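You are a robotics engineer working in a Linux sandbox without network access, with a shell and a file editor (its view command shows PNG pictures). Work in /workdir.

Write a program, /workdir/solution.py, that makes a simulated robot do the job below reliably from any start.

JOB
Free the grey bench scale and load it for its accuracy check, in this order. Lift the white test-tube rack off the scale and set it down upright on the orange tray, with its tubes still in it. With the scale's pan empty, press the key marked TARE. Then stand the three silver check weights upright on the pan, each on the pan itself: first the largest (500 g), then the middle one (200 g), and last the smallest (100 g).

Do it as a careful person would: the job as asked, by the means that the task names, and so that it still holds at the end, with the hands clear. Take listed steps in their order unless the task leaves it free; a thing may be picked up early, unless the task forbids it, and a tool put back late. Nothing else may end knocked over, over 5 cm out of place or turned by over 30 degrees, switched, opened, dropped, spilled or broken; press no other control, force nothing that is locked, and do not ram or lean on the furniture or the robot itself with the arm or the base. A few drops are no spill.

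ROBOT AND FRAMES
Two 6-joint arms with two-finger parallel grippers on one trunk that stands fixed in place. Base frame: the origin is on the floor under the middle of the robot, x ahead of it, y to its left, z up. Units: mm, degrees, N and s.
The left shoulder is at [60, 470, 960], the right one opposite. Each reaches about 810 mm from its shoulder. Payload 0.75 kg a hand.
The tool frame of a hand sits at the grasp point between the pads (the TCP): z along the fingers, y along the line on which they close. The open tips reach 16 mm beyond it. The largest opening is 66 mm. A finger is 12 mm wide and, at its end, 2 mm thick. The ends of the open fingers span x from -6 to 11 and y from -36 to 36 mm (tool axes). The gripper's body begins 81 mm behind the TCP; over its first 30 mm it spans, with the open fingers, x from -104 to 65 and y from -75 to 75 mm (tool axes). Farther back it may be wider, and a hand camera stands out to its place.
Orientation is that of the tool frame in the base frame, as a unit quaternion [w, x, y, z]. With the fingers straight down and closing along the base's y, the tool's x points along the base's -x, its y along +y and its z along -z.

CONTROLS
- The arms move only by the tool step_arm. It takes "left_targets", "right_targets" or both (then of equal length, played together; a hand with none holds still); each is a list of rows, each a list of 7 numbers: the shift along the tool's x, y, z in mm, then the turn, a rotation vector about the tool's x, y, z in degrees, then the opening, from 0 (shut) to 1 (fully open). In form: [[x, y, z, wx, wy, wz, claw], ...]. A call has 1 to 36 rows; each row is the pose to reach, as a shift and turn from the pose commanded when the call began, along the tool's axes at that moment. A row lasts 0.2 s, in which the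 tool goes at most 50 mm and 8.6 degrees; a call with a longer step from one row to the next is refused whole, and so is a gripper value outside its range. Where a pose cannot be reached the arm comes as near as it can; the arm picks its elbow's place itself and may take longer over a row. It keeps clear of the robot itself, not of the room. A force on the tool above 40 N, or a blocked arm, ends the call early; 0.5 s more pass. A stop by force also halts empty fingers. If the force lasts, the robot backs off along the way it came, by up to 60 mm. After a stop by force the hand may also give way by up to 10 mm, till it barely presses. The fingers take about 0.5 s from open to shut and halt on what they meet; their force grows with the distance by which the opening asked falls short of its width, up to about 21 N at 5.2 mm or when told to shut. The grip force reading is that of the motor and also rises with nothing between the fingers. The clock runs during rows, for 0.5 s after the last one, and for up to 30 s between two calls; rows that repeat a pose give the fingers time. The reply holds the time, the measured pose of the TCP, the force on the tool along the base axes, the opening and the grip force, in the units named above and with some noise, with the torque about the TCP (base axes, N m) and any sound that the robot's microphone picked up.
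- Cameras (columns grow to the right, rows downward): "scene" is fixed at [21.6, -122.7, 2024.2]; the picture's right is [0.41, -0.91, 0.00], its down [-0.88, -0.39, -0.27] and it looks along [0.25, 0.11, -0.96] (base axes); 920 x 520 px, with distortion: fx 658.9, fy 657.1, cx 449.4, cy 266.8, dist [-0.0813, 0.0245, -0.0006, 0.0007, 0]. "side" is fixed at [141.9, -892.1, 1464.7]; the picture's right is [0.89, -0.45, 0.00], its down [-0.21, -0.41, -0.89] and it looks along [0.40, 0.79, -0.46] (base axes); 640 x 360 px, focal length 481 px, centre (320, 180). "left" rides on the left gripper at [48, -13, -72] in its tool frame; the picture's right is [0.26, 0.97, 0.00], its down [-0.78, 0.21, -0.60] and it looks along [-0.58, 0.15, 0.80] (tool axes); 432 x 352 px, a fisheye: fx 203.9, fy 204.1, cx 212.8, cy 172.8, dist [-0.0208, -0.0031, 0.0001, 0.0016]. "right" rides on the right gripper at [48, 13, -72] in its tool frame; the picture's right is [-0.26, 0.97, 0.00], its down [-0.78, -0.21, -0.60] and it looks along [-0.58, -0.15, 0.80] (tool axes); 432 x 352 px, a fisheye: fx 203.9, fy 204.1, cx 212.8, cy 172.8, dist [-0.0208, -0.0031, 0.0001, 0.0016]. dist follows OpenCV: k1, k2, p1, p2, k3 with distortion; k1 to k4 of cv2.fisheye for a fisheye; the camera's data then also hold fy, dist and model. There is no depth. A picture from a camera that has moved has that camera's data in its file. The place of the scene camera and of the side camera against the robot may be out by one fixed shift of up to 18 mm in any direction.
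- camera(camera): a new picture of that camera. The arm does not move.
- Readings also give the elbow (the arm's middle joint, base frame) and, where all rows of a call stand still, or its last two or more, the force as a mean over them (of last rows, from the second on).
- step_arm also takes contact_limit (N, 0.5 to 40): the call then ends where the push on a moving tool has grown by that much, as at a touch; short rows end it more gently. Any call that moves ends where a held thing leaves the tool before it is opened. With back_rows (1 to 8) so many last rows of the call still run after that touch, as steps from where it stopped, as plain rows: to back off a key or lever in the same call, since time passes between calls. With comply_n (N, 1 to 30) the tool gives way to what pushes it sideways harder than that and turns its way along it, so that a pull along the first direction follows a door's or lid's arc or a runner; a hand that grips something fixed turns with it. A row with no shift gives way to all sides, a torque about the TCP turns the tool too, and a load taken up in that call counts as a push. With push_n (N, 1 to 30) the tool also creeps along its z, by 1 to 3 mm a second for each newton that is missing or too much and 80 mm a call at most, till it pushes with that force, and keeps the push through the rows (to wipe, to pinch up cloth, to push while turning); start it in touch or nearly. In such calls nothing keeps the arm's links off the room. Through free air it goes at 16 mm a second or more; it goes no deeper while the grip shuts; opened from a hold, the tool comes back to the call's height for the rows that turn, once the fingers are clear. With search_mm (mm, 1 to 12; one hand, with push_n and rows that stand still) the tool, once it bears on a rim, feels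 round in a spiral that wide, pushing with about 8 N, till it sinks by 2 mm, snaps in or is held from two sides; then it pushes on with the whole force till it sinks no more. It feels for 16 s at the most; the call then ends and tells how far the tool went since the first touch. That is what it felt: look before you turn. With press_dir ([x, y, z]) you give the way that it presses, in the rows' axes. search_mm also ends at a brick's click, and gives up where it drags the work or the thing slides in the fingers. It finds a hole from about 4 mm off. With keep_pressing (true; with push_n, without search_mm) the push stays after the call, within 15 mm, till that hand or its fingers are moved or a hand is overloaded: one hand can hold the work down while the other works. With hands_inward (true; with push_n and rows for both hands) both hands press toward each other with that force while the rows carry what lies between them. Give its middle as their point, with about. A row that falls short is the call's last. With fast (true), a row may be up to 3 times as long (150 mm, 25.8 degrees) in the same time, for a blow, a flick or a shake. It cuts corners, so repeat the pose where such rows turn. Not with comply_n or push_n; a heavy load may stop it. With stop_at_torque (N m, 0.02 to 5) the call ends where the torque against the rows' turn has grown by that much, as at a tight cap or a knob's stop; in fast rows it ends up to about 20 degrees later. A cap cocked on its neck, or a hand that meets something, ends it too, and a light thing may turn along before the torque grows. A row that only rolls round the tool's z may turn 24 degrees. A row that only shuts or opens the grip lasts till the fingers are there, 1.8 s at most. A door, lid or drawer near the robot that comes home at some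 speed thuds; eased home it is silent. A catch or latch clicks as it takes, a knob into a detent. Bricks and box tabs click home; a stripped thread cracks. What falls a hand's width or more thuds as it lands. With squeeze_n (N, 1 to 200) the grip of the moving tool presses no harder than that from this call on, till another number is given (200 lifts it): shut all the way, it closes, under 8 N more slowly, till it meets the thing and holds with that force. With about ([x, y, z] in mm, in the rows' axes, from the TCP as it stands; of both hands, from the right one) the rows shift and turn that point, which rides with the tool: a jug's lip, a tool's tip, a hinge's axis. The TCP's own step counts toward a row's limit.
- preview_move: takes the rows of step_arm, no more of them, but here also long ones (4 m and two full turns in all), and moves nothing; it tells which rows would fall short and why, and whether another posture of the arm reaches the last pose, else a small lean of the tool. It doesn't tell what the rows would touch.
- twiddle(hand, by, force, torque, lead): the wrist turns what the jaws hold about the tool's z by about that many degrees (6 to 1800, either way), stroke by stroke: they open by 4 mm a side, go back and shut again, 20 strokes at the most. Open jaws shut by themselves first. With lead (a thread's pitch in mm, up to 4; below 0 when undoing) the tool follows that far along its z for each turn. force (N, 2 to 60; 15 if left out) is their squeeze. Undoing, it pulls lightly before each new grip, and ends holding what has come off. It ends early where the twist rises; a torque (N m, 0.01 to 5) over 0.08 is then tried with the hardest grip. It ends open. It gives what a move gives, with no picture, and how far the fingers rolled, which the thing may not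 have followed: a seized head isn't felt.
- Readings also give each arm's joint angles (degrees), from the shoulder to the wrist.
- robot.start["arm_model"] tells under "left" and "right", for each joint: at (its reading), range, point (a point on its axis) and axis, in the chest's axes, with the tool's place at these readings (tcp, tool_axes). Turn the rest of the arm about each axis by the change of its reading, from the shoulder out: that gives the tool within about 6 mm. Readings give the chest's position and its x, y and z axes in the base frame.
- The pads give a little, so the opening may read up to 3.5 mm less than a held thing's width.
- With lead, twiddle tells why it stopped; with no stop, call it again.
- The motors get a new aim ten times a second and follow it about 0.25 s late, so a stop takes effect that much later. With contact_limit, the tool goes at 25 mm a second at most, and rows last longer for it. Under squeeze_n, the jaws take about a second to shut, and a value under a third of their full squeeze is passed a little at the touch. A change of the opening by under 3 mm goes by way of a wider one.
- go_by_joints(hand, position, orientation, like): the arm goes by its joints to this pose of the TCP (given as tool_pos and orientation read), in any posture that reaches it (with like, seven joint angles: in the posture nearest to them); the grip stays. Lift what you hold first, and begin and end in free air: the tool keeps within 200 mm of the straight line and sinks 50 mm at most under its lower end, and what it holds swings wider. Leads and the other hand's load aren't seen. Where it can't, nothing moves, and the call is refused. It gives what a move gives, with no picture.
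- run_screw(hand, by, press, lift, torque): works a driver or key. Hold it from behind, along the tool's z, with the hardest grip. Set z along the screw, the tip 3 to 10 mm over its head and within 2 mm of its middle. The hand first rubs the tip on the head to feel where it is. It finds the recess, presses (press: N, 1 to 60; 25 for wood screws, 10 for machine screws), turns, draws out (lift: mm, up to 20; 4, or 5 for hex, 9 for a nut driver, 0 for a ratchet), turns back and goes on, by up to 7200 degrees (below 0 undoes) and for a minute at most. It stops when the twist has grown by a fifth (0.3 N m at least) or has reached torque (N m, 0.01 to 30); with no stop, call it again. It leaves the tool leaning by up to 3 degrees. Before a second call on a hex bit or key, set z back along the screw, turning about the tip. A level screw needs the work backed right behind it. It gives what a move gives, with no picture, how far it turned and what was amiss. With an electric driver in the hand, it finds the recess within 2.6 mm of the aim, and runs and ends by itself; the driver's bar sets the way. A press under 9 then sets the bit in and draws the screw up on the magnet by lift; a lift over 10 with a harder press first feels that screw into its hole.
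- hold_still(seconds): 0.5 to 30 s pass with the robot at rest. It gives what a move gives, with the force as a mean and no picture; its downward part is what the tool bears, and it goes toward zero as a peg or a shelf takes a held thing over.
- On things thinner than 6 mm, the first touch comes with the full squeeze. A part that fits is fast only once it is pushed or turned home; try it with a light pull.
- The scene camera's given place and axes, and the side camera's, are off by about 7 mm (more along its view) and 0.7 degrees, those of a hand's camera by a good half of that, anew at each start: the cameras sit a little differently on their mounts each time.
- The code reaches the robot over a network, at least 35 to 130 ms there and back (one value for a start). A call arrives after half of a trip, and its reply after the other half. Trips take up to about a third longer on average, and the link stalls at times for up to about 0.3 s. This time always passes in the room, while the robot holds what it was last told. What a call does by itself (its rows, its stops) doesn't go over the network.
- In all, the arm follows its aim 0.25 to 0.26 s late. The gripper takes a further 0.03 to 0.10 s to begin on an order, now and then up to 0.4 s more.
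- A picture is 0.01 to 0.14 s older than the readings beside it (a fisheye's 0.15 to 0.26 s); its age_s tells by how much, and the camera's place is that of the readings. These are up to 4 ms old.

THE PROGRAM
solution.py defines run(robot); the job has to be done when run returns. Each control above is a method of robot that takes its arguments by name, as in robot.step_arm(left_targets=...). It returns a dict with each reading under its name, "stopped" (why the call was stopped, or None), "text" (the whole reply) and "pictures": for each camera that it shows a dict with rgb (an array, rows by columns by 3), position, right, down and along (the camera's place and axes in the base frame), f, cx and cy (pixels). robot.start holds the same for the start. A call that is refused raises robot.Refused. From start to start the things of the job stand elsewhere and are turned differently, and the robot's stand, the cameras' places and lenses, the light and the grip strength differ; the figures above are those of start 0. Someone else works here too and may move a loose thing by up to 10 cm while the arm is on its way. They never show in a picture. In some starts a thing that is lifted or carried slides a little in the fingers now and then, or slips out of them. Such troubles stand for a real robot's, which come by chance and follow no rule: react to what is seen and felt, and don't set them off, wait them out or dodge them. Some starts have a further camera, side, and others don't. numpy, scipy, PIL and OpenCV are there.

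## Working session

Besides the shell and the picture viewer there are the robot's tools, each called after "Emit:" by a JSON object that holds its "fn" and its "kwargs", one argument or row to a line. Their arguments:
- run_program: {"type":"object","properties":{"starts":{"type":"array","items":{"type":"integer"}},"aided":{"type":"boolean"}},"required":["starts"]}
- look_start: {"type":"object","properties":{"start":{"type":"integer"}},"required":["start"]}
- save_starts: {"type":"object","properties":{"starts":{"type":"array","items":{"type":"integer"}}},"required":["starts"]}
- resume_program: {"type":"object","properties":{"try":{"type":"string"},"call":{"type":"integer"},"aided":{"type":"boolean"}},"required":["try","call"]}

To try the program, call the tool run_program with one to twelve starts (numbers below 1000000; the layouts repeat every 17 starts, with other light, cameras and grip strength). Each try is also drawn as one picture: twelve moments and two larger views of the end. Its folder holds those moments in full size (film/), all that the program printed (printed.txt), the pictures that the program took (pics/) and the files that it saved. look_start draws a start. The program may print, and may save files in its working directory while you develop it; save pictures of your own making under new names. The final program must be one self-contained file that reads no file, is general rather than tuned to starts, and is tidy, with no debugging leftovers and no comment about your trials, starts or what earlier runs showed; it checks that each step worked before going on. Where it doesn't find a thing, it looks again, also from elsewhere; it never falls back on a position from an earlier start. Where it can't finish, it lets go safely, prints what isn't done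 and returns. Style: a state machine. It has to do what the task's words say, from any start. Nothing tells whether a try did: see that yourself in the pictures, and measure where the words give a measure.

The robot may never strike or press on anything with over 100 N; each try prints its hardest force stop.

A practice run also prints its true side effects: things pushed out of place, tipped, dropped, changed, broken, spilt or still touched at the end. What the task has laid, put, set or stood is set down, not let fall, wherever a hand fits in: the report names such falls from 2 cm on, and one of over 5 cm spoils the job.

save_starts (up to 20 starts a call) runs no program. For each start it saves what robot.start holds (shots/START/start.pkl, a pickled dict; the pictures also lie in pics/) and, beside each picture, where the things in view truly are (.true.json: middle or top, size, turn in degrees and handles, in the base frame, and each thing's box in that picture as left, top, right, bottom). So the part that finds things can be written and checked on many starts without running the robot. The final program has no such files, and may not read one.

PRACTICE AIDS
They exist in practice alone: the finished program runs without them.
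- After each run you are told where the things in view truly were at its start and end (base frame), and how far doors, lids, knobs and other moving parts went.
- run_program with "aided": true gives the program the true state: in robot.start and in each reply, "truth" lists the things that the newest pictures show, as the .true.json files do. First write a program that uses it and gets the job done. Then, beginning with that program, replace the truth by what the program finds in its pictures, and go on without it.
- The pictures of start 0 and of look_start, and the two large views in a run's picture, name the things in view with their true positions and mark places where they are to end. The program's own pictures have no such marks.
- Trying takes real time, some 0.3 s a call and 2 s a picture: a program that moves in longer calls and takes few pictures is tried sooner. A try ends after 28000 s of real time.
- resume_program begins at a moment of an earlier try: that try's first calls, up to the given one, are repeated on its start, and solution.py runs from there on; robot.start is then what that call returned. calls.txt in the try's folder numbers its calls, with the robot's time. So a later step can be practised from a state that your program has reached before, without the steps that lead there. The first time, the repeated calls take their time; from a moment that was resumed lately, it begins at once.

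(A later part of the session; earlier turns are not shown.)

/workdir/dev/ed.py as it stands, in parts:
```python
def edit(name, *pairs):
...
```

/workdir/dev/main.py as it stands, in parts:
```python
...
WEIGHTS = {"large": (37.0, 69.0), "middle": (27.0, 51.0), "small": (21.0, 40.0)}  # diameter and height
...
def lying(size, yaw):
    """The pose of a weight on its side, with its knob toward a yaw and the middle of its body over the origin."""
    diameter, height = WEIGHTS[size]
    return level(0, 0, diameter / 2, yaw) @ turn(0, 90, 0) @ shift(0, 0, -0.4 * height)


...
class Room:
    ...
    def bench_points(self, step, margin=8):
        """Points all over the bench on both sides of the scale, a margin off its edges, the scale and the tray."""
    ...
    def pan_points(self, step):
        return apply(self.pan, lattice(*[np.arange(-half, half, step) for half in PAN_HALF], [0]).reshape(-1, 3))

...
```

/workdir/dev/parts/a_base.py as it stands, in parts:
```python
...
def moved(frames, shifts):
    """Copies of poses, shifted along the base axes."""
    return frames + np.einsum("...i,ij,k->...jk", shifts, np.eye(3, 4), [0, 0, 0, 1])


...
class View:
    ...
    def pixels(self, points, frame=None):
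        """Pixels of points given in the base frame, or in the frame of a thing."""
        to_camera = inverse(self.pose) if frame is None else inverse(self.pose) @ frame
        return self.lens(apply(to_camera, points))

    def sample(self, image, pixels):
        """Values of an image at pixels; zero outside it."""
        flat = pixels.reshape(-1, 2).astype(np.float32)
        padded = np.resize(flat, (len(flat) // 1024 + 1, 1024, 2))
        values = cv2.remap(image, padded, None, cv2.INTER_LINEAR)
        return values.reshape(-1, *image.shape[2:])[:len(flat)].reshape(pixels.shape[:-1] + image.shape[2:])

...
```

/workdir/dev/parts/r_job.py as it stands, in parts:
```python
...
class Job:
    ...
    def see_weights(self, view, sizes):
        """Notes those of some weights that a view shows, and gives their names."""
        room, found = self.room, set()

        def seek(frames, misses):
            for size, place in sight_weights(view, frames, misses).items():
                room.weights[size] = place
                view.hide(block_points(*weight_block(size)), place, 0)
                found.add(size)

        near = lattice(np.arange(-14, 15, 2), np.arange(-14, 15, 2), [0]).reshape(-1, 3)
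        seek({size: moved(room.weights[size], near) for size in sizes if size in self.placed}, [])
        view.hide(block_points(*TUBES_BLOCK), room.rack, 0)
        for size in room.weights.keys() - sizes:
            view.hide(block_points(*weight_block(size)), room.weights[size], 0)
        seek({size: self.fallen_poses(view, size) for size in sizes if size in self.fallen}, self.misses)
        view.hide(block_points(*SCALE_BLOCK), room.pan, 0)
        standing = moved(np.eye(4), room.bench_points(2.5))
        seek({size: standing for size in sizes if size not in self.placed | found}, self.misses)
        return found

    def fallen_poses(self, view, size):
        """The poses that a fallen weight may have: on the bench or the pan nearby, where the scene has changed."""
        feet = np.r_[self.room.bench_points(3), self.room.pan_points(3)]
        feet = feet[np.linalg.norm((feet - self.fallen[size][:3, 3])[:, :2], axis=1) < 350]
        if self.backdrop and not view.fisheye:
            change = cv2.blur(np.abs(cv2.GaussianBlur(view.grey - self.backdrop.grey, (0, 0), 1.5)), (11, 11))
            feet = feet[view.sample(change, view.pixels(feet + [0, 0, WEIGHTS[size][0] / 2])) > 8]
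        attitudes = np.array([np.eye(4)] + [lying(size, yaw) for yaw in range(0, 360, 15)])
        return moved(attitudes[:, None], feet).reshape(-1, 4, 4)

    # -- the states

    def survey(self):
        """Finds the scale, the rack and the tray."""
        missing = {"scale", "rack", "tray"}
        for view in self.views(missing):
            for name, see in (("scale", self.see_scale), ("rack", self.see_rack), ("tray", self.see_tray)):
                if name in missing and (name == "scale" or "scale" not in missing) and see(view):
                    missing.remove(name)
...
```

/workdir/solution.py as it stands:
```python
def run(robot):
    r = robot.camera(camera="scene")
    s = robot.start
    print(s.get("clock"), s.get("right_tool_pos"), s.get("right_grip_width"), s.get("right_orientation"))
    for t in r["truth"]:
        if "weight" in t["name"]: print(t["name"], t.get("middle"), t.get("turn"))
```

```bash
cd /workdir; cp dev/main_035.py solution.py; cat dev/parts/o_find.py; cat dev/parts/n_room.py
```

```text
# ---------------------------------------------------------------- finding the tray
# Its frame lies in the middle of its rim, with y along its length.

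TRAY_CORNER = 20.0


def on_bench(tray):
    return level(*tray[:2, 3], TRAY_RIM, yaw_of(tray))


def tray_outline(tray):
    arcs = [apply(shift(*(TRAY_HALF - TRAY_CORNER) * signs, -2) @ turn(0, 0, 90 * k + angle), [TRAY_CORNER, 0, 0])
            for k, signs in enumerate([(1, 1), (-1, 1), (-1, -1), (1, -1)]) for angle in (0, 30, 60, 90)]
    return apply(tray, polygon(arcs, 10))


def orangeness(view):
    white = np.median(view.rgb[view.rgb[..., 2] >= np.percentile(view.rgb[..., 2], 85)], 0) + 1
    red, green, blue = np.moveaxis(view.rgb * (white.mean() / white), -1, 0)
    return np.clip((red - blue) / (red + 25), 0, 0.65) * (green > blue - 10)


def track_tray(view, guess, offsets, sigma, needed=2):
    """How much of the tray's outline is found near a guess, tried at some offsets each way, and its pose or None.

    So many of its two directions have to show, and all in view to agree."""
    edges = Edges(view, orangeness(view), 0.015)
    fits = [edges.refine(tray_outline, guess @ shift(x, y, 0), sigma, [14, 7, 3]) for x in offsets for y in offsets]
    score, tray = max(((np.multiply(*edges.match(tray_outline(fit))), fit) for fit in fits), key=lambda f: f[0])
    runs = np.abs(unit(np.diff(tray_outline(np.eye(4)), axis=1)[:, 0]))
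    agreement, share = np.transpose([edges.match(tray_outline(tray)[runs[:, axis] > 0.5]) for axis in (0, 1)])
    return (score, tray) if (agreement > 0.25).sum() >= max(needed, (share > 0.04).sum()) else (0, None)


def tray_stamp(x, y):
    outside = np.maximum(x - TRAY_HALF[0], y - TRAY_HALF[1])
    return np.select([outside < -24, outside < 0, outside < 20], [0.2, 1, -1])


def locate_tray(view, sigma, known):
    """The pose of the tray on the bench, or None. Near a known pose it is found unless another fits clearly better."""
    plane = shift(500, 0, TRAY_RIM)
    flat, seen, places = flattened(view, orangeness(view), plane, WHOLE_BENCH, 4)
    fit, place = best_stamp(np.clip(flat / 0.15 - 1, -0.5, 1) * seen, places, tray_stamp, np.arange(-90, 90, 3))
    offsets = (0, -40, 40) if view.fisheye else [0]
    score, tray = track_tray(view, plane @ place, offsets, sigma) if fit > 0.2 else (0, None)
    if known is None:
        return tray
    near_score, near = track_tray(view, known, (0, -22, 22), sigma)
    if near_score >= 0.85 * score:
        return near
    return tray if tray[:3, 0] @ known[:3, 0] > 0 else tray @ turn(0, 0, 180)


# ---------------------------------------------------------------- finding the scale
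# It is known by the panel with its keys. Its frame lies in the middle of the pan's top.

PANEL = np.concatenate([rectangle(-16, 64.3, -49.8, 195, -2.5, 12),  # the label
                        rectangle(-9, 9, -20, 20, 0, 7)[:, ::-1],  # TARE
                        rectangle(-9, 9, 123, 164, 0, 8)[:, ::-1],  # ON/OFF
                        rectangle(22.5, 65, 7.5, 136.5, -1, 12)[:, ::-1],  # the display
                        rectangle(65.5, 76.7, 10, 134.5, -1.5, 12)])  # the lamps


def panel_outline(key):
    return apply(key, PANEL)


def panel_guesses(view, plane, half, depth):
    """Sets of poses of the TARE key: one for each spot that has its teal, or the green of the middle lamp."""
    red, green, blue = np.moveaxis(view.rgb, -1, 0)
    for hue, mark in ((np.minimum(green, blue) - red, np.zeros(3)),
                      (green - np.maximum(red, blue), np.array([71, 72, -1.5]))):
        marks = moved(plane, KEY[:3, :3] @ mark)
        flat, seen, places = flattened(view, hue / (green + 15), marks, half, 2)
        tint = ndimage.gaussian_filter(flat * seen, 4)
        peaks = np.flatnonzero((tint == ndimage.maximum_filter(tint, 15)) & (tint > 0.03))
        turned = np.array([turn(0, 0, yaw) @ pose(KEY[:3, :3]) @ shift(*-mark) for yaw in np.arange(-30, 31, 2)])
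        for spot in apply(marks, places.reshape(-1, 3)[peaks[np.argsort(-tint.flat[peaks])[:20]]]):
            nearer = np.arange(-2 * depth, 2 * depth + 1, 5)[:, None] * unit(spot - view.pose[:3, 3])
            shifts = lattice([-4, 0, 4], np.arange(-9, 10, 3), [0]).reshape(-1, 1, 3) + nearer
            yield moved(turned[:, None], spot + shifts.reshape(-1, 3)).reshape(-1, 4, 4)


def locate_scale(view, plane, half, sigma):
    """The pose of the scale whose TARE key lies near a plane, or None."""
    edges, rough, found = Edges(view, np.sqrt(view.grey), 0.1), [], [(0.3, None)]
    for keys in panel_guesses(view, plane, half, sigma[2]):
        scores = np.multiply(*edges.match(carried(keys, PANEL[::2])))
        rough.append((scores.max(), keys[scores.argmax()]))
    for _, key in sorted(rough, key=lambda f: -f[0])[:4]:
        key = edges.refine(panel_outline, key, sigma, [6, 4, 2.5, 2])
        agreement, share = edges.match(panel_outline(key))
        found.append((agreement * np.sqrt(share), key @ inverse(KEY)))
    return max(found, key=lambda f: f[0])[1]


def locate_front(view, pan):
    """The x of the bench's front edge, the last long line before the pan at which the picture brightens; or None."""
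    line, places = rectangle(0, 1, -600, 600, 0, 15)[-80:], pan[0, 3] + np.arange(-340, -120)
    frames = np.array([[level(x, pan[1, 3], BENCH, yaw) for yaw in np.linspace(-1.5, 1.5, 13)] for x in places])
    agreement = Edges(view, np.sqrt(view.grey), 0.4).match(carried(frames, line))[0].max(1)
    return max(places[(agreement == ndimage.maximum_filter1d(agreement, 15)) & (agreement > 0.23)], default=None)


def locate_post(view, guess):
    """The y of the frame's last post, known by its green button, which lies to either side of a guess; or None."""
    red, green, blue = np.moveaxis(view.rgb, -1, 0)
    greenness = (green - np.maximum(red, blue)) / (green + 15)
    flat, seen, places = flattened(view, greenness, shift(*guess) @ turn(0, 90, 0), (30, 300), 2)
    tint = ndimage.uniform_filter(flat * seen, 9)
    return guess[1] + places[tint > 0.7 * tint.max(), 1].mean() if tint.max() > 0.13 else None


# ---------------------------------------------------------------- finding the weights
# The frame of a weight lies in the middle of its foot, with z along its axis.

SHOULDER, KNOB = 0.755, 0.935  # as shares of its height


def weight_outline(size, frames, eye):
    """The lines that a weight shows from an eye, for an array of its poses; hidden pieces have no length."""
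    diameter, height = WEIGHTS[size]
    foot, axis = frames[..., None, :3, 3], frames[..., None, :3, 2]
    above = ((eye - foot) * axis).sum(-1, keepdims=True)
    aside = eye - foot - above * axis
    out, away = unit(aside), np.linalg.norm(aside, axis=-1, keepdims=True) + 1e-6
    across = np.cross(axis, out)

    def line(radius, z, angles):
        points = foot + height * z * axis + diameter * radius * (np.cos(angles) * out + np.sin(angles) * across)
        return np.stack([points[..., :-1, :], points[..., 1:, :]], -2)

    def past_disc(pieces, radius, z):
        """Line pieces, less those that a disc across the axis hides."""
        middles, centre = pieces.mean(-2), foot + height * z * axis
        ray = eye - middles
        share = ((centre - middles) * axis).sum(-1, keepdims=True) / ((ray * axis).sum(-1, keepdims=True) + 1e-6)
        hidden = (share[..., 0] > 0) & (np.linalg.norm(middles + share * ray - centre, axis=-1) < radius * diameter)
        pieces[hidden] = middles[hidden][:, None]
        return pieces

    limb, span = np.arccos(np.minimum(diameter / 2 / away, 1)), np.linspace(-1, 1, 17)[:, None]
    sides = [line(0.5, np.linspace(0.02, 0.7, 7)[:, None], side * limb) for side in (-1, 1)]
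    sole = line(0.5, 0, span * np.where(above < 0, np.pi, limb))
    shoulder = line(0.485, SHOULDER, span * np.where(above > SHOULDER * height, np.pi, limb))
    slope = np.arctan((0.37 * diameter - away * np.cos(span * np.pi)) / (above - KNOB * height + 1e-6))
    knob = line(0.287 + 0.085 * np.cos(slope), KNOB + 0.045 * np.sin(slope), span * np.pi)  # on its rounded rim
    return np.concatenate([*sides, sole, past_disc(shoulder, 0.4, KNOB), past_disc(knob, 0.52, SHOULDER)], -3)


def rate_weight(edges, size, frames):
    """How well each of many poses of a weight is borne out by the edges."""
    scores = []
    for chunk in np.array_split(frames, len(frames) // 500 + 1):
        agreement, share = edges.match(weight_outline(size, chunk, edges.view.pose[:3, 3]))
        scores.append(agreement * np.sqrt(share))
    return np.concatenate(scores)


def shows_neck(edges, size, frames):
    """Which of many poses of a weight have edges where its neck would be."""
    busy = cv2.blur(np.linalg.norm(edges.field, axis=-1), (9, 9))
    necks = carried(frames, np.array([0, 0, 0.8 * WEIGHTS[size][1]]))
    return edges.view.sample(busy, edges.view.pixels(necks)) > 0.12


def weight_candidates(edges, size, frames, spread, count):
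    """The scores and refined poses of the best few of many poses of a weight, each at another place.

    The spread tells how unsure they are along the bench, in height and in tilt."""
    along, up, tilt = spread
    diameter, height = WEIGHTS[size]

    def outline(frame):
        return weight_outline(size, frame, edges.view.pose[:3, 3])

    def explained(frame):
        """The length of edge that a pose accounts for, which tells at which end the knob is."""
        return (edges.match(outline(frame))[0] - 0.15) * edges.project(outline(frame))[2].sum()

    middles, scores, found = carried(frames, np.array([0, 0, height / 2])), rate_weight(edges, size, frames), []
    while len(found) < count and scores.max(initial=0) > 0:
        best = scores.argmax()
        near = np.linalg.norm(middles - middles[best], axis=1) < diameter
        reversed_scores = scores * near * (frames[:, :3, 2] @ frames[best, :3, 2] < -0.9)
        starts = frames[[best, reversed_scores.argmax()] if reversed_scores.max() > 0 else [best]]
        sigma = [along, along, up, tilt, tilt, 0.01] if stands(starts[0]) else [up, along, along, 5, tilt, 0.01]
        frame = max((edges.refine(outline, start, sigma, [3, 2]) for start in starts), key=explained)
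        found.append((rate_weight(edges, size, frame[None])[0], frame))
        scores[near] = 0
    return found


def weight_edges(view):
    return Edges(view, np.sqrt(view.grey), 0.05, signed=False)


def locate_weight(view, size, guess, reach, least):
    """The pose of a weight in a hand's picture, or None if no weight or one of another size is there."""
    edges, steps = weight_edges(view), np.arange(-reach, reach + 0.1, 1.5)
    yaws = np.add.outer([0, 180], range(-14, 15, 7)).flat
    guesses = guess[None] if stands(guess) else turned_about(size, guess, yaws)
    frames = moved(guesses[:, None], lattice(steps, steps, [-4, 0, 4]).reshape(-1, 3)).reshape(-1, 4, 4)
    facing = frames[:, :3, 2] @ unit((view.pose - guess)[:3, 3]) > 0.65  # the knob's plain face then hides the neck
    likely = frames[facing | shows_neck(edges, size, frames)]
    score, found = max(weight_candidates(edges, size, likely, (3, 2, 1.5), 2) + [(least, None)], key=lambda f: f[0])
    if found is None:
        return None
    frames = frames[np.linalg.norm((frames - found)[:, :2, 3], axis=1) < 20]
    rivals = [rate_weight(edges, other, frames).max(initial=0) for other in WEIGHTS if other != size]
    return found if score > max(rivals) else None


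def sight_weights(view, frames, misses):
    """The weights seen from afar, by size; frames holds their possible poses, misses the places tried in vain."""
    edges, options = weight_edges(view), []
    for size, poses in frames.items():
        options.append([(0.34 if view.fisheye else 0.25, size, None)])
        for score, place in weight_candidates(edges, size, poses[shows_neck(edges, size, poses)], (2, 0.1, 0.1), 6):
            tried = sum(name == size and gap(place, other)[0] < 15 for name, other in misses)
            options[-1].append((score - 0.08 * tried, size, place))

    def apart(a, b):
        first, second = (unit(apply(place, [0, 0, 0.6 * WEIGHTS[size][1]]) - view.pose[:3, 3])
                         for _, size, place in (a, b))
        return np.linalg.norm(first - second) * gap(view.pose, a[2])[0] > 0.45 * (WEIGHTS[a[1]][0] + WEIGHTS[b[1]][0])

    for choice in sorted(itertools.product(*options), key=lambda choice: -sum(option[0] for option in choice)):
        seen = [option for option in choice if option[2] is not None]
        if all(apart(a, b) for a, b in itertools.combinations(seen, 2)):
            return {size: place for _, size, place in seen}


# ---------------------------------------------------------------- what is known of the bench

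BENCH = 850.0
BENCH_DEPTH = 392.0  # up to the frame behind it
RECESS = (150.0, -300.0, -28.0)  # the free bench beside the frame's last post: its depth, and its sides from the post
WHOLE_BENCH = (400, 1150)  # half the length and width of the area in which things are sought
PAN_TOP = 961.0
PAN_HALF = np.array([105.0, 140.0])
TRAY_HALF = np.array([103.2, 154.2])
TRAY_RIM = 869.0
TRAY_FLOOR = 853.0
KEY = shift(-181, -69, -57) @ turn(0, -35, 0)  # the face of the TARE key in the frame of the pan
SCALE_BLOCK = (-200, -147, BENCH - PAN_TOP), (122, 147, -14)
RACK_BLOCK = (-64, -123, -RACK_HEIGHT), (64, 123, 0)
TUBES_BLOCK = RACK_BLOCK[0], (64, 123, 55)  # the rack with its tubes
WEIGHTS = {"large": (37.0, 69.0), "middle": (27.0, 51.0), "small": (21.0, 40.0)}  # diameter and height


def weight_block(size):
    diameter, height = WEIGHTS[size]
    return (-diameter / 2, -diameter / 2, 0), (diameter / 2, diameter / 2, height)


def lying(size, yaw):
    """The pose of a weight on its side, with its knob toward a yaw and the middle of its body over the origin."""
    diameter, height = WEIGHTS[size]
    return level(0, 0, diameter / 2, yaw) @ turn(0, 90, 0) @ shift(0, 0, -0.4 * height)


def stands(weight):
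    return tilt_of(weight) < 45


def at_rest(weight):
    """A weight's pose with its axis set plumb or level."""
    if stands(weight):
        return shift(*weight[:3, 3])
    return level(*weight[:3, 3], yaw_of(weight @ turn(0, -90, 0))) @ turn(0, 90, 0)


def turned_about(size, weight, yaws):
    """Poses of a lying weight as it is turned about its middle."""
    middle = apply(weight, [0, 0, 0.4 * WEIGHTS[size][1]])
    return np.array([level(*middle, yaw) @ shift(*-middle) @ weight for yaw in yaws])


class Room:
    """The poses of the things as last seen; None or missing where they are not known."""

    def __init__(self):
        self.pan = self.tray = self.rack = None
        self.weights = {}
        self.front = None  # x of the bench's front edge
        self.post = None  # y of the frame's last post; till it is known, the frame is taken to have no end

    def solids(self, without=()):
        """Everything that a hand has to keep off, as convex solids."""
        origin = (0, 0, 0)
        if self.front is None:
            return [block_planes(shift(0, 0, 1090), origin, origin)[2:3],
                    block_planes(shift(520, 0, 0), origin, origin)[3:4]]
        back = shift(self.front + BENCH_DEPTH, 0, BENCH)
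        slope = block_planes(self.pan @ KEY, origin, origin)[2]
        named = {"bench": block_planes(back, origin, origin)[2:3],
                 "frame": block_planes(back, origin, origin)[3:4],
                 "switch box": block_planes(back, (-30, -2000, 250), (50, 2000, 342)),
                 "scale": np.vstack([block_planes(self.pan, *SCALE_BLOCK), slope]),
                 "pan": block_planes(self.pan, (*-PAN_HALF, -30), (*PAN_HALF, 0))}
        if self.post is not None:
            depth, right, left = np.add(RECESS, [0, self.post, self.post])
            named |= {"frame": block_planes(back, (0, left, 0), origin)[3:5],
                      "switch box": block_planes(back, (-30, left, 250), (50, 2000, 342)),
                      "rear": block_planes(back, (depth, 0, 0), origin)[3:4],
                      "side": block_planes(back, origin, (0, right, 0))[[1, 3]]}
        if self.tray is not None:
            named["tray"] = block_planes(self.tray, (*-TRAY_HALF, -50), (*TRAY_HALF, 0))
        if self.rack is not None:
            named["rack"] = block_planes(self.rack, *TUBES_BLOCK)
        named.update({size: block_planes(place, *weight_block(size)) for size, place in self.weights.items()})
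        return [planes for name, planes in named.items() if name not in without]

    def hazard(self, points):
        """How bad it would be to lose a load at points: by its fall, and by what is near."""
        beside = (np.abs(apply(inverse(self.pan), points)[..., :2]) - PAN_HALF).max(-1)
        factor = 1 + np.maximum(self.front + 120 - points[..., 0], 0) / 50 + 1.5 * (np.abs(beside - 25) < 45)
        if self.rack_on_tray():
            factor += 3 * (np.abs(apply(inverse(self.tray), points)[..., :2]) < TRAY_HALF + 10).all(-1)
        else:
            for weight in self.weights.values():
                factor += 3 * np.clip(3 - np.linalg.norm((points - weight[:3, 3])[..., :2], axis=-1) / 60, 0, 1)
        return factor * (np.abs(points[..., 2] - np.interp(beside, [-25, 0], [PAN_TOP, BENCH])) + 20) / 100

    def bench_points(self, step, margin=8):
        """Points all over the bench on both sides of the scale, a margin off its edges, the scale and the tray."""
        points = lattice(self.front + np.arange(margin, BENCH_DEPTH - margin, step),
                         self.pan[1, 3] + np.arange(-620, 620, step), [BENCH]).reshape(-1, 3)
        if self.post is not None:
            depth, right, left = RECESS
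            recess = lattice(np.arange(0, depth, step) - margin, np.arange(right + margin, left - margin, step), [0])
            points = np.r_[points, recess.reshape(-1, 3) + [self.front + BENCH_DEPTH, self.post, BENCH]]
        for frame, (low, high) in ((self.pan, SCALE_BLOCK), (self.tray, (-TRAY_HALF, TRAY_HALF))):
            local = apply(inverse(frame), points)[:, :2]
            points = points[((local + margin < low[:2]) | (local - margin > high[:2])).any(1)]
        return points

    def pan_points(self, step):
        return apply(self.pan, lattice(*[np.arange(-half, half, step) for half in PAN_HALF], [0]).reshape(-1, 3))

    def beds(self):
        """The two poses in which the rack stands in the middle of the tray."""
        return [self.tray @ level(0, 0, TRAY_FLOOR + RACK_HEIGHT - TRAY_RIM, yaw) for yaw in (0, 180)]

    def rack_on_tray(self):
        if self.rack is None or self.tray is None:
            return False
        corners = apply(inverse(self.beds()[0]) @ self.rack, lattice([-1, 1], [-1, 1], [0]) * [*RACK_HALF, 0])
        return bool((np.abs(corners) < [*TRAY_HALF - 10, 12]).all())

    def bears_rack(self):
        """Whether the rack stands firmly on the pan, or lower down."""
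        x, y, z = apply(inverse(self.pan), self.rack[:3, 3])
        on_pan = abs(z - RACK_HEIGHT) < 8 and (np.abs([x, y]) < PAN_HALF - 20).all()
        return tilt_of(self.rack) < 4 and on_pan or self.rack[2, 3] < TRAY_RIM + RACK_HEIGHT

    def on_pan(self, size):
        """Whether a weight stands upright on the pan."""
        if size not in self.weights or not stands(self.weights[size]):
            return False
        foot = (inverse(self.pan) @ self.weights[size])[:3, 3]
        return bool((np.abs(foot) < [*PAN_HALF - WEIGHTS[size][0] / 2, 10]).all())
```

```bash
cd /workdir; ls dev; cat dev/solution_wrap.py; cat dev/ed.py dev/mk.sh
```

```text
__pycache__
a.png
aided.py
an1.py
an2.py
an3.py
an4.py
b.png
calib.py
cam.py
catch.pkl
catch_new.py
catch_set.py
catch_show.py
catch_wide.py
catches.py
cfg.json
cmp33.txt
ed.py
ends.py
err.pkl
err.txt
err2.pkl
feas.pkl
fing.pkl
fing.py
fing2.py
fitrack.py
fric.pkl
green.py
handm.py
logs.py
low.pkl
lying.pkl
lying_fit.pkl
m0.png
m1.png
m2.png
main.py
main_020.py
main_021.py
main_023.py
main_026.py
main_031.py
main_032.py
main_033.py
main_034.py
main_035.py
main_before33.py
mk.sh
mont.py
o0.txt
o1.txt
pans.py
parts
re2046.py
rect.py
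solution_wrap.py
summ.py
t_122.py
t_2013.py
t_2013b.py
t_53.py
t_55.py
t_55b.py
t_61.py
t_61b.py
t_61c.py
t_64.py
t_64b.py
t_9.py
t_blind.py
t_cal.py
t_cal2.py
t_caps.py
t_caps2.py
t_caps3.py
t_caps4.py
t_caps5.py
t_cmp33.py
t_deep.py
t_dr.py
t_ev.py
t_feel.py
t_find.py
t_fr.py
t_fric.py
t_fric2.py
t_fric3.py
t_fric4.py
t_ft.py
t_h3.py
t_h4.py
t_h5.py
t_hand.py
t_ldir.py
t_lds.py
t_lie.py
t_lift.py
t_look.py
t_low.py
t_ly2.py
t_mover.py
t_nr.py
t_nw.py
t_off.py
t_plan.py
t_plan2.py
t_plan3.py
t_plan4.py
t_plan5.py
t_pn.py
t_post.py
t_post2.py
t_pr.py
t_rack.py
t_rank.py
t_rt.py
t_sc.py
t_scene.py
t_sw.py
t_sweep.py
t_tr.py
t_tray.py
t_trk.py
t_trk2.py
t_ty.py
t_ty2.py
t_ty3.py
t_ty4.py
t_ty5.py
t_wcal.py
t_wh4.py
t_whand.py
t_ws4.py
t_wscene.py
t_wscene2.py
t_wscene3.py
tubes.pkl
tubes2.pkl
tubes3.pkl
tubes_data.py
tubes_eval.py
tubes_eval2.py
tubes_eval3.py
tubes_eval4.py
tubes_show.py
wrap.py
x.py
import sys
sys.path.insert(0, "/workdir/dev")
from wrap import run
def edit(name, *pairs):
    p='/workdir/dev/parts/'+name; s=open(p).read()
    for a,b in pairs:
        if isinstance(a,tuple):
            i=s.index(a[0]); j=s.index(a[1],i) if a[1] else len(s); s=s[:i]+b+s[j:]
        else:
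            assert s.count(a)==1,(name,a,s.count(a)); s=s.replace(a,b)
    open(p,'w').write(s)
cat /workdir/dev/parts/*.py > /workdir/dev/main.py
```

```bash
cd /workdir; cat dev/logs.py; cat dev/wrap.py; cat dev/ends.py dev/pans.py; ls runs/035_start2042; sed -n 1,60p dev/t_mover.py
```

```text
import sys,pickle,glob; sys.path.insert(0,'/workdir/dev')
from main import *
np.set_printoptions(precision=1,suppress=True,linewidth=200)
def logs(pattern):
    for f in sorted(glob.glob(f'/workdir/runs/{pattern}/log.pkl')):
        for e in pickle.load(open(f,'rb')):
            e['run']=f.split('/')[-2]; yield e
def view_of(e):
    if e['hand'] is None: return View(e['pic'],e.get('pose'),zoom=2)
    v=View(e['pic'],e['pose']); mask_fingers(v,e['tool'],e['width']); return v
def crop(v,c,half,k):
    g=lattice(np.arange(-half[1],half[1],1/k)+c[1],np.arange(-half[0],half[0],1/k)+c[0])[...,::-1]
    return cv2.remap(v.rgb,g.astype(np.float32),None,cv2.INTER_CUBIC).clip(0,255).astype(np.uint8)[:,:,::-1].copy()
def draw(im,px,c,half,k,col=(0,0,255),r=1):
    for p in px.reshape(-1,2): cv2.circle(im,tuple(int(a) for a in np.round((p-c+half)*k)),r,col,-1)
def sheet(ims,cols,out='/workdir/dev/a.png'):
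    ims=ims+[ims[0]*0]*(-len(ims)%cols)
    cv2.imwrite(out,np.vstack([np.hstack(ims[i:i+cols]) for i in range(0,len(ims),cols)]))
def show(run,ns,cols=4,w=432):
    ims=[]
    for e in logs(run):
        if e['n'] in ns or e['tag'] in ns:
            im=e['pic']['rgb'][:,:,::-1]
            if e['hand'] is None:
                v=view_of(e); P=e['truth'].get('scale pan'); c=v.pixels(np.array(P['top'])-[0,0,60]) if P else np.array([920,520]); im=crop(v,c,(432,352),.5)
            im=im.copy(); cv2.putText(im,f"{e['n']} {e['tag']}",(4,16),0,.5,(0,255,255),1); ims.append(cv2.resize(im,(w,w*352//432)))
    sheet(ims,min(cols,len(ims)))
def steps(run): return pickle.load(open(f'/workdir/runs/{run}/steps.pkl','rb'))
"""dev wrapper: runs main.Job unchanged, logging pictures (and truth, when aided) for offline study"""
import sys,pickle,time,traceback; sys.path.insert(0,'/workdir/dev')
import main
from main import *
LOG=[]; TH={}; N=[0]; STATE=['']; STEPS=[]
def note(rep):
    for t in rep.get('truth') or []: TH[t['name']]=t
import json,os,copy
CFG=json.load(open('/workdir/dev/cfg.json')); JOB=[None]; SNAP={}
def sabotage(s,k):
    """dev only: lets the load go part way through a carry"""
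    job=JOB[0]; (key,rows),=k.items(); h=job.holder
    todo=CFG.get('drop',{})
    if h is None or STATE[0] not in('carry_weight','carry_rack') or len(rows)<9: return
    name=h.load.name+('_'+h.name if h.load.name=='rack' else '')
    if name not in todo: return
    f=todo.pop(name)
    if f<0: f=np.random.default_rng(int(abs(sum(s.start['left_joint angles'])+sum(s.start['right_tool_pos']))*100)+len(name)+int(-f)).uniform(.2,.75)
    i=int(len(rows)*f); print('  sabotage',name,'call',N[0]+1,'row',i,'of',len(rows))
    for r in rows[i:i+2]: r[6]=min(1,(h.width+9)/66)
def misplace(job,state,robot):
    """dev only: spoils what the job believes of the tray or the rack, as if it had been moved"""
    rng=np.random.default_rng(int(abs(sum(robot.start['left_joint angles'])+sum(robot.start['right_tool_pos']))*100))
    todo=CFG.get('shift')
    if not todo: return
    thing,when,dist=todo[rng.integers(len(todo))]
    if when!=state: return
    a=rng.uniform(0,6.3); d=dist*rng.uniform(.5,1); yaw=rng.uniform(-15,15); del CFG['shift']
    print('  misplace',thing,when,round(d*np.cos(a)),round(d*np.sin(a)),round(yaw))
    old=getattr(job.room,thing); new=shift(d*np.cos(a),d*np.sin(a),0)@old@turn(0,0,yaw); setattr(job.room,thing,new)
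    if thing=='tray' and when=='set_rack':
        job.goal=(*job.goal[:2],new@inverse(old)@job.goal[2])
        job.travel(job.holder,shift(0,0,45)@job.goal[2]@inverse(job.holder.load.held),100)
class Rob:
    def __init__(s,r): s.r=r; s.start=r.start; s.Refused=r.Refused; note(r.start)
    def step_arm(s,**k):
        sabotage(s,k)
        r=s.r.step_arm(**k); N[0]+=1
        STEPS.append(dict(n=N[0],state=STATE[0],**{a:b for a,b in r.items() if a not in('pictures','truth')}))
        if r.get('heard') and STATE[0]!='press_tare': print('  !',N[0],STATE[0],r['heard'])
        if 'short' in r['text'] or 'would meet' in r['text']: print('  !',N[0],STATE[0],[l[:110] for l in r['text'].split('\n') if 'short' in l or 'would meet' in l][:1])
        return r
    def camera(s,**k):
        r=s.r.camera(**k); N[0]+=1; note(r); s.pic=r['pictures'][k['camera']]; return r
class Old:
    def __init__(s,r): s.start=pickle.load(open('/workdir/shots/0/start.pkl','rb'))
def snap(job,name):
    rb=job.link.robot; job.link.robot=None; bd=job.backdrop
    if bd is not None:
        job.backdrop=copy.copy(bd); job.backdrop.rgb=job.backdrop.clear=None; job.backdrop.grey=bd.grey.astype(np.uint8)
    SNAP[N[0]]=(name,pickle.dumps(job)); job.link.robot=rb; job.backdrop=bd
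def run(robot):
    rb=Rob(robot); first=None
    if CFG.get('resume'):
        run_,n=CFG['resume']; first,blob=pickle.load(open(f'/workdir/runs/{run_}/snap.pkl','rb'))[n]
        job=pickle.loads(blob); job.link.robot=rb; N[0]=n
        if 'left_tool_pos' in robot.start: job.link.readings=robot.start
        rb.start=job.link.readings
        for k,v in vars(Job(Old(run_))).items():
            if k not in vars(job): setattr(job,k,v)
        vars(job.room).setdefault('post',None)
    else: job=Job(rb); pickle.dump(robot.start,open('start.pkl','wb'))
    JOB[0]=job
    import copy
    def entry(**k): LOG.append(dict(tag=STATE[0],pic=rb.pic,truth=dict(TH),n=N[0],room=copy.deepcopy(vars(job.room)),**k))
    look=Hand.look; scene=Job.scene_view
    def look2(h,*a,**k):
        v=look(h,*a,**k); entry(hand=h.name,pose=v.pose,tool=h.tool,width=h.width,load=copy.deepcopy(h.load and vars(h.load)),bias=h.bias.copy(),shoulder=h.shoulder.copy()); return v
    learn=Hand.learn; ls=main.least_squares
    def learn2(h,name,*a):
        def ls2(*a,**k): r=ls(*a,**k); MIS.append((name,round(float(np.abs(r.fun).max()),1))); return r
        main.least_squares=ls2
        try: return learn(h,name,*a)
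        finally: main.least_squares=ls
    Hand.learn=learn2; MIS=[]
    def scene2(j):
        v=scene(j); entry(hand=None,pose=v.pose); return v
    Hand.look=look2; Job.scene_view=scene2; trace=[]
    def wrap_state(name):
        f=getattr(Job,name)
        def g(j):
            misplace(j,name,robot)
            STATE[0]=name; snap(j,name); trace.append(f'{name}@{N[0]}')
            try: return f(j)
            except Trouble: print(f'[{N[0]}]',end=' '); raise
            except ValueError: print(traceback.format_exc()[-600:]); raise
        g.__name__=name; setattr(Job,name,g); return name,f
    old=[wrap_state(n) for n in dir(Job) if n in ('survey find_weights find_post take_rack carry_rack pass_rack set_rack find_tray press_tare take_weight carry_weight set_weight recover start_over').split()]
    try:
        if first:
            sv=Job.survey; once=[getattr(job,first)]
            def survey(): del job.survey; return once[0]
            job.survey=survey
        job.run()
    except Exception: print(traceback.format_exc()[-900:])
    finally:
        Hand.look=look; Job.scene_view=scene; Hand.learn=learn
        for n,f in old: setattr(Job,n,f)
    print('calls',N[0]); open('trace.txt','w').write(' '.join(trace)+'\n'+str(MIS))
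    pickle.dump(SNAP,open('snap.pkl','wb')); pickle.dump(LOG,open('log.pkl','wb')); pickle.dump(STEPS,open('steps.pkl','wb'))
"""Crops of the last scene picture of each try of a run (tray and pan): python dev/ends.py 027"""
import sys, glob, json
sys.path.insert(0,'/workdir/dev')
from main import *
from PIL import Image, ImageDraw
tiles=[]
for d in sorted(glob.glob(f'/workdir/runs/{sys.argv[1]}_*')):
    f=sorted(glob.glob(d+'/pics/*_scene.png'))[-1]
    im=Image.open(f).convert('RGB'); pic=json.load(open(f[:-4]+'.json')); pic['rgb']=np.array(im)
    v=View(pic,zoom=2)
    tray=locate_tray(v,[20,20,20,.01,.01,5],None)
    x,y=(v.pixels(tray[:3,3]+[0,0,40])/2) if tray is not None else (460,260)
    t=im.crop((int(x)-105,int(y)-105,int(x)+105,int(y)+105)).resize((315,315),Image.LANCZOS) if tray is not None else im.resize((315,178))
    ImageDraw.Draw(t).text((3,3),d.split('_start')[-1],fill=(255,0,255))
    tiles.append(t)
sheet=Image.new('RGB',(315*4,315*((len(tiles)+3)//4)))
for k,t in enumerate(tiles): sheet.paste(t,(k%4*315,k//4*315))
sheet.save('/workdir/dev/a.png')
"""Crops of the scale in the last scene picture of each try of a run: python dev/pans.py 034 [extra files]"""
import sys, glob, json
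sys.path.insert(0,'/workdir/dev')
from main import *
from PIL import Image, ImageDraw
files=[sorted(glob.glob(d+'/pics/*_scene.png'))[-1] for d in sorted(glob.glob(f'/workdir/runs/{sys.argv[1]}_*'))]+sys.argv[2:]
tiles=[]
for f in files:
    im=Image.open(f).convert('RGB'); pic=json.load(open(f[:-4]+'.json')); pic['rgb']=np.array(im)
    v=View(pic,zoom=2)
    pan=locate_scale(v, shift(450, 0, PAN_TOP + KEY[2, 3]), WHOLE_BENCH, LEVEL)
    x,y=(v.pixels(pan[:3,3]+[-50,0,0])/2) if pan is not None else (460,260)
    t=im.crop((int(x)-120,int(y)-120,int(x)+120,int(y)+120)).resize((330,330),Image.LANCZOS)
    ImageDraw.Draw(t).text((3,3),f.split('_start')[-1],fill=(255,0,255))
    tiles.append(t)
sheet=Image.new('RGB',(330*4,330*((len(tiles)+3)//4)))
for k,t in enumerate(tiles): sheet.paste(t,(k%4*330,k//4*330))
sheet.save('/workdir/dev/b.png')
calls.txt
film
film.png
pics
printed.txt
solution.py
from t_plan2 import *
import copy
OFF=[-302,-145,-296,-93,-240,-227,-120,-58,-220,-341,-161,-225,-375,-190,-299,-348,-307]
def free(room,size,p,post):
    r=WEIGHTS[size][0]/2+2
    back=room.front+392
    if p[0]<room.front+r: return False
    if p[0]>back-r and p[1]>post-22-r: return False
    for frame,(low,high) in ((room.pan,SCALE_BLOCK),(room.tray,(-TRAY_HALF,TRAY_HALF))):
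        l=apply(inverse(frame),p)[:2]
        if ((l+r>low[:2])&(l-r<high[:2])).all(): return False
    return all(np.linalg.norm((p-w[:3,3])[:2])>r+WEIGHTS[o][0]/2 for o,w in room.weights.items() if o!=size)
def one(s):
    hands,room=setup(s); rng=np.random.default_rng(s); post=room.pan[1,3]+OFF[s]; out=[]; n=0
    for size in WEIGHTS:
        res=reserve(hands,room,list(WEIGHTS)[list(WEIGHTS).index(size)+1:]); k=0
        for a in np.arange(0,360,18):
            d=rng.uniform(55,100); r2=copy.deepcopy(room); p=r2.weights[size][:3,3]+d*turn(0,0,a)[:3,0]
            if not free(room,size,p,post): continue
            r2.weights[size]=shift(*p); n+=1
            if p[0]>room.front+384: r2.post=post
            plan=plan_weight(hands,r2,size,res)
            if plan is None and r2.post is None: r2.post=post; plan=plan_weight(hands,r2,size,res)
            if plan is None: out.append(f"{size[0]}{(p-room.pan[:3,3])[:2].round()} back{p[0]-room.front-392:.0f} post{p[1]-post:.0f}")
            elif girth(size,inverse(r2.weights[size])@plan[1])<WEIGHTS[size][0]: out.append('knob')
        do(hands,room,size)
    print(s,n,out,flush=True)
if __name__=='__main__':
    with Pool(2) as p: p.map(one,range(17),1)
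```

```bash
cd /workdir/dev; python - <<'EOF'
from ed import edit
edit('r_job.py',
("""        seek({size: self.fallen_poses(view, size) for size in sizes if size in self.fallen}, self.misses)
""","""        shifted = self.placed.intersection(sizes) - found
        seek({size: moved(np.eye(4), self.changed(view, size, room.pan_points(3))) for size in shifted}, self.misses)
        seek({size: self.fallen_poses(view, size) for size in sizes if size in self.fallen}, self.misses)
"""),
(("    def fallen_poses(self, view, size):","    # -- the states"),
'''    def changed(self, view, size, feet):
        """Those of some places for a weight where the scene has changed, as far as a view can tell."""
        if not self.backdrop or view.fisheye:
            return feet
        change = cv2.blur(np.abs(cv2.GaussianBlur(view.grey - self.backdrop.grey, (0, 0), 1.5)), (11, 11))
        return feet[view.sample(change, view.pixels(feet + [0, 0, WEIGHTS[size][0] / 2])) > 8]

    def fallen_poses(self, view, size):
        """The poses that a fallen weight may have, on the bench or the pan nearby."""
        feet = np.r_[self.room.bench_points(3), self.room.pan_points(3)]
        feet = feet[np.linalg.norm((feet - self.fallen[size][:3, 3])[:, :2], axis=1) < 350]
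        attitudes = np.array([np.eye(4)] + [lying(size, yaw) for yaw in range(0, 360, 15)])
        return moved(attitudes[:, None], self.changed(view, size, feet)).reshape(-1, 4, 4)

'''))
EOF
sh mk.sh; sed -n 1,251p parts/a_base.py
```

```text
"""Free the bench scale, tare it and load it with its three check weights."""
import contextlib
import itertools
from dataclasses import dataclass

import cv2
import numpy as np
from scipy import ndimage
from scipy.optimize import least_squares
from scipy.spatial.transform import Rotation

# ---------------------------------------------------------------- geometry
# Poses are 4 x 4 matrices; lengths are in mm and angles in degrees.


def pose(rotation=None, position=(0, 0, 0)):
    t = np.eye(4)
    if rotation is not None:
        t[:3, :3] = rotation
    t[:3, 3] = position
    return t


def shift(x, y, z):
    return pose(None, (x, y, z))


def turn(x, y, z):
    """The turn given by a rotation vector."""
    return pose(Rotation.from_rotvec([x, y, z], degrees=True).as_matrix())


def level(x, y, z, yaw):
    return shift(x, y, z) @ turn(0, 0, yaw)


def inverse(t):
    return pose(t[:3, :3].T, -t[:3, :3].T @ t[:3, 3])


def apply(t, points):
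    return np.asarray(points, float) @ t[:3, :3].T + t[:3, 3]


def carried(frames, points):
    """The points as each of an array of poses carries them."""
    flat = points.reshape(-1, 3) @ np.swapaxes(frames[..., :3, :3], -1, -2) + frames[..., None, :3, 3]
    return flat.reshape(frames.shape[:-2] + points.shape)


def moved(frames, shifts):
    """Copies of poses, shifted along the base axes."""
    return frames + np.einsum("...i,ij,k->...jk", shifts, np.eye(3, 4), [0, 0, 0, 1])


def twist(t):
    """A pose as shift and rotation vector."""
    return np.r_[t[:3, 3], Rotation.from_matrix(t[:3, :3]).as_rotvec(degrees=True)]


def untwist(v):
    return shift(*v[:3]) @ turn(*v[3:])


def gap(a, b):
    """Distance and angle between two poses."""
    v = twist(inverse(a) @ b)
    return np.linalg.norm(v[:3]), np.linalg.norm(v[3:])


def yaw_of(t):
    return np.degrees(np.arctan2(t[1, 0], t[0, 0]))


def levelled(t):
    return level(*t[:3, 3], yaw_of(t))


def tilt_of(t):
    return np.degrees(np.arccos(np.clip(t[2, 2], -1, 1)))


def wrap(angle, period=360):
    return (angle + period / 2) % period - period / 2


def unit(v):
    return v / (np.linalg.norm(v, axis=-1, keepdims=True) + 1e-9)


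def lattice(*axes):
    """All combinations of the given coordinates, as an array of points."""
    return np.stack(np.meshgrid(*axes, indexing="ij"), -1).astype(float)


# ---------------------------------------------------------------- pictures


class View:
    """A picture with its lens and the pose of its camera."""

    def __init__(self, picture, camera_pose=None, zoom=1):
        self.fisheye = picture.get("model") == "fisheye"
        self.rgb = cv2.resize(picture["rgb"], None, fx=zoom, fy=zoom, interpolation=cv2.INTER_CUBIC).astype(np.float32)
        self.grey = self.rgb.mean(2)
        self.focal = zoom * np.array([picture["f"], picture.get("fy", picture["f"])])
        self.centre = zoom * np.array([picture["cx"], picture["cy"]]) + (zoom - 1) / 2
        self.dist = np.array(picture.get("dist", [0.0] * 5), float)
        axes = np.array([picture["right"], picture["down"], picture["along"]]).T
        stated = pose(Rotation.from_matrix(axes).as_matrix(), picture["position"])
        self.pose = stated if camera_pose is None else camera_pose
        self.clear = np.ones(self.grey.shape, np.float32)
        if self.fisheye:
            rows, cols = np.indices(self.grey.shape)
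            self.clear[np.hypot(cols - self.centre[0], rows - self.centre[1]) > self.focal[0]] = 0

    def lens(self, points):
        """Pixels of points given in the camera's own frame."""
        xy, z, k = points[..., :2], points[..., 2:], self.dist
        if self.fisheye:
            r = np.linalg.norm(xy, axis=-1, keepdims=True) + 1e-9
            a = np.minimum(np.arctan2(r, z), 1.5)
            s = a * a
            xy = xy / r * a * (1 + s * (k[0] + s * (k[1] + s * (k[2] + s * k[3]))))
        else:
            xy = np.clip(xy / np.maximum(z, 1e-3), -1.6, 1.6)
            s = (xy * xy).sum(-1, keepdims=True)
            cross = 2 * xy.prod(-1, keepdims=True)
            xy = (xy * (1 + s * (k[0] + s * (k[1] + s * k[4])))
                  + cross * k[[2, 3]] + (s + 2 * xy * xy) * k[[3, 2]])
        return xy * self.focal + self.centre

    def pixels(self, points, frame=None):
        """Pixels of points given in the base frame, or in the frame of a thing."""
        to_camera = inverse(self.pose) if frame is None else inverse(self.pose) @ frame
        return self.lens(apply(to_camera, points))

    def sample(self, image, pixels):
        """Values of an image at pixels; zero outside it."""
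        flat = pixels.reshape(-1, 2).astype(np.float32)
        padded = np.resize(flat, (len(flat) // 1024 + 1, 1024, 2))
        values = cv2.remap(image, padded, None, cv2.INTER_LINEAR)
        return values.reshape(-1, *image.shape[2:])[:len(flat)].reshape(pixels.shape[:-1] + image.shape[2:])

    def hide(self, points, frame=None, margin=2):
        """Marks what lies behind a convex thing as out of view."""
        hull = cv2.convexHull(self.pixels(points, frame).reshape(-1, 2).round().astype(np.int32))
        cv2.fillConvexPoly(self.clear, hull, 0)
        cv2.polylines(self.clear, [hull], True, 0, 2 * margin + 1)

    def shows(self, pixels):
        return self.sample(self.clear, pixels) > 0.99


LEVEL = [10, 10, 0.1, 0.01, 0.01, 3]  # the spread of a pose whose height is known and which stands level


def fit_pose(residuals, start, sigma):
    """The pose near start with the least residuals; sigma holds the spread of its six parts."""
    sigma = np.array(sigma, float)

    def cost(v):
        return np.r_[residuals(start @ untwist(v * sigma)), v]

    return start @ untwist(least_squares(cost, np.zeros(6), loss="soft_l1", max_nfev=15).x * sigma)


def normals(view, frame, points, tangents):
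    """Unit normals, in the picture, of lines that pass through points."""
    along = unit(view.pixels(points + tangents, frame) - view.pixels(points, frame))
    return along[..., ::-1] * [1, -1]


class Edges:
    """The edges in an image, for matching an outline: an array of line pieces, each given by its two ends.

    Where the edges are signed, the brighter side lies to the left of each piece."""

    def __init__(self, view, image, faint, signed=True):
        self.view, self.power = view, 1 if signed else 2
        dx, dy = (ndimage.gaussian_filter(image, 0.7, order=order) / faint for order in ((0, 1), (1, 0)))
        steep = np.hypot(dx, dy) + 1e-6
        sharp = np.maximum(steep - 0.9 * cv2.GaussianBlur(steep, (0, 0), 2.5), 0)  # soft shadows drop out
        field = ((dx + 1j * dy) / steep) ** self.power * sharp / (sharp + 1)
        self.field = cv2.GaussianBlur(np.dstack([field.real, field.imag]).astype(np.float32), (0, 0), 0.7)

    def project(self, pieces):
        """Middles, unit normals and lengths of line pieces in the picture."""
        ends = self.view.pixels(pieces)
        along = ends[..., 1, :] - ends[..., 0, :]
        return ends.mean(-2), unit(along)[..., ::-1] * [1, -1], np.linalg.norm(along, axis=-1)

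    def response(self, pixels, normal):
        wanted = (normal @ [1, 1j]) ** self.power
        field = self.view.sample(self.field, pixels)
        return field[..., 0] * wanted.real + field[..., 1] * wanted.imag

    def match(self, pieces):
        """How well outlines agree with the edges, up to 1, and the share of each that is in view."""
        pixels, normal, length = self.project(pieces)
        seen = length * self.view.shows(pixels)
        return (self.response(pixels, normal) * seen).sum(-1) / (seen.sum(-1) + 5), seen.sum(-1) / length.sum(-1)

    def refine(self, outline, start, sigma, reaches):
        """The pose near start in which an outline, given as a function of the pose, lies best on the edges."""
        frame = start
        for reach in reaches:
            pieces = apply(inverse(frame), outline(frame))
            pixels, normal, length = self.project(apply(frame, pieces))
            offsets = np.linspace(-1, 1, 33)[:, None]
            tries = pixels + reach * offsets[..., None] * normal
            response = self.response(tries, normal)
            best = (response * (1 - 0.25 * offsets ** 2)).argmax(0), np.arange(len(pixels))
            weight = (3 * np.maximum(response[best], 0) * self.view.shows(tries).all(0)
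                      * np.sqrt(np.minimum(length / 6, 1)))
            frame = fit_pose(lambda t: ((self.project(apply(t, pieces))[0] - tries[best]) * normal).sum(1) * weight,
                             start, sigma)
        return frame


def polygon(corners, step):
    """The outline through corners and back to the first, in pieces no longer than step."""
    corners = np.array(corners, float)
    points = np.concatenate([np.linspace(a, b, int(np.ceil(np.linalg.norm(b - a) / step)), endpoint=False)
                             for a, b in zip(corners, np.roll(corners, -1, 0))])
    return np.stack([points, np.roll(points, -1, 0)], 1)


def rectangle(x0, x1, y0, y1, z, step):
    """The outline of a bright rectangle."""
    return polygon([(x0, y0, z), (x1, y0, z), (x1, y1, z), (x0, y1, z)], step)


def flattened(view, image, plane, half, step):
    """An image as it lies on a plane: its values, which of them are in view, and their places on the plane."""
    places = lattice(*[np.arange(-h, h + 0.1, step) for h in half], [0])[:, :, 0]
    pixels = view.pixels(places, plane)
    return view.sample(image, pixels), view.shows(pixels), places


def best_stamp(flat, places, stamp, yaws):
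    """The score and pose on the plane at which a pattern, given as a function of x and y, best fits a flat image."""
    step = places[1, 0, 0] - places[0, 0, 0]
    patch = lattice(*[np.arange(-int(200 / step), int(200 / step) + 1) * step] * 2, [0])[:, :, 0]
    found = []
    for yaw in yaws:
        kernel = stamp(*np.abs(apply(turn(0, 0, -yaw), patch)[..., :2]).transpose(2, 0, 1)).astype(np.float32)
        scores = cv2.filter2D(flat.astype(np.float32), -1, kernel / np.abs(kernel).sum(),
                              borderType=cv2.BORDER_CONSTANT)
        found.append((scores.max(), level(*places.reshape(-1, 3)[scores.argmax()], yaw)))
    return max(found, key=lambda f: f[0])
```

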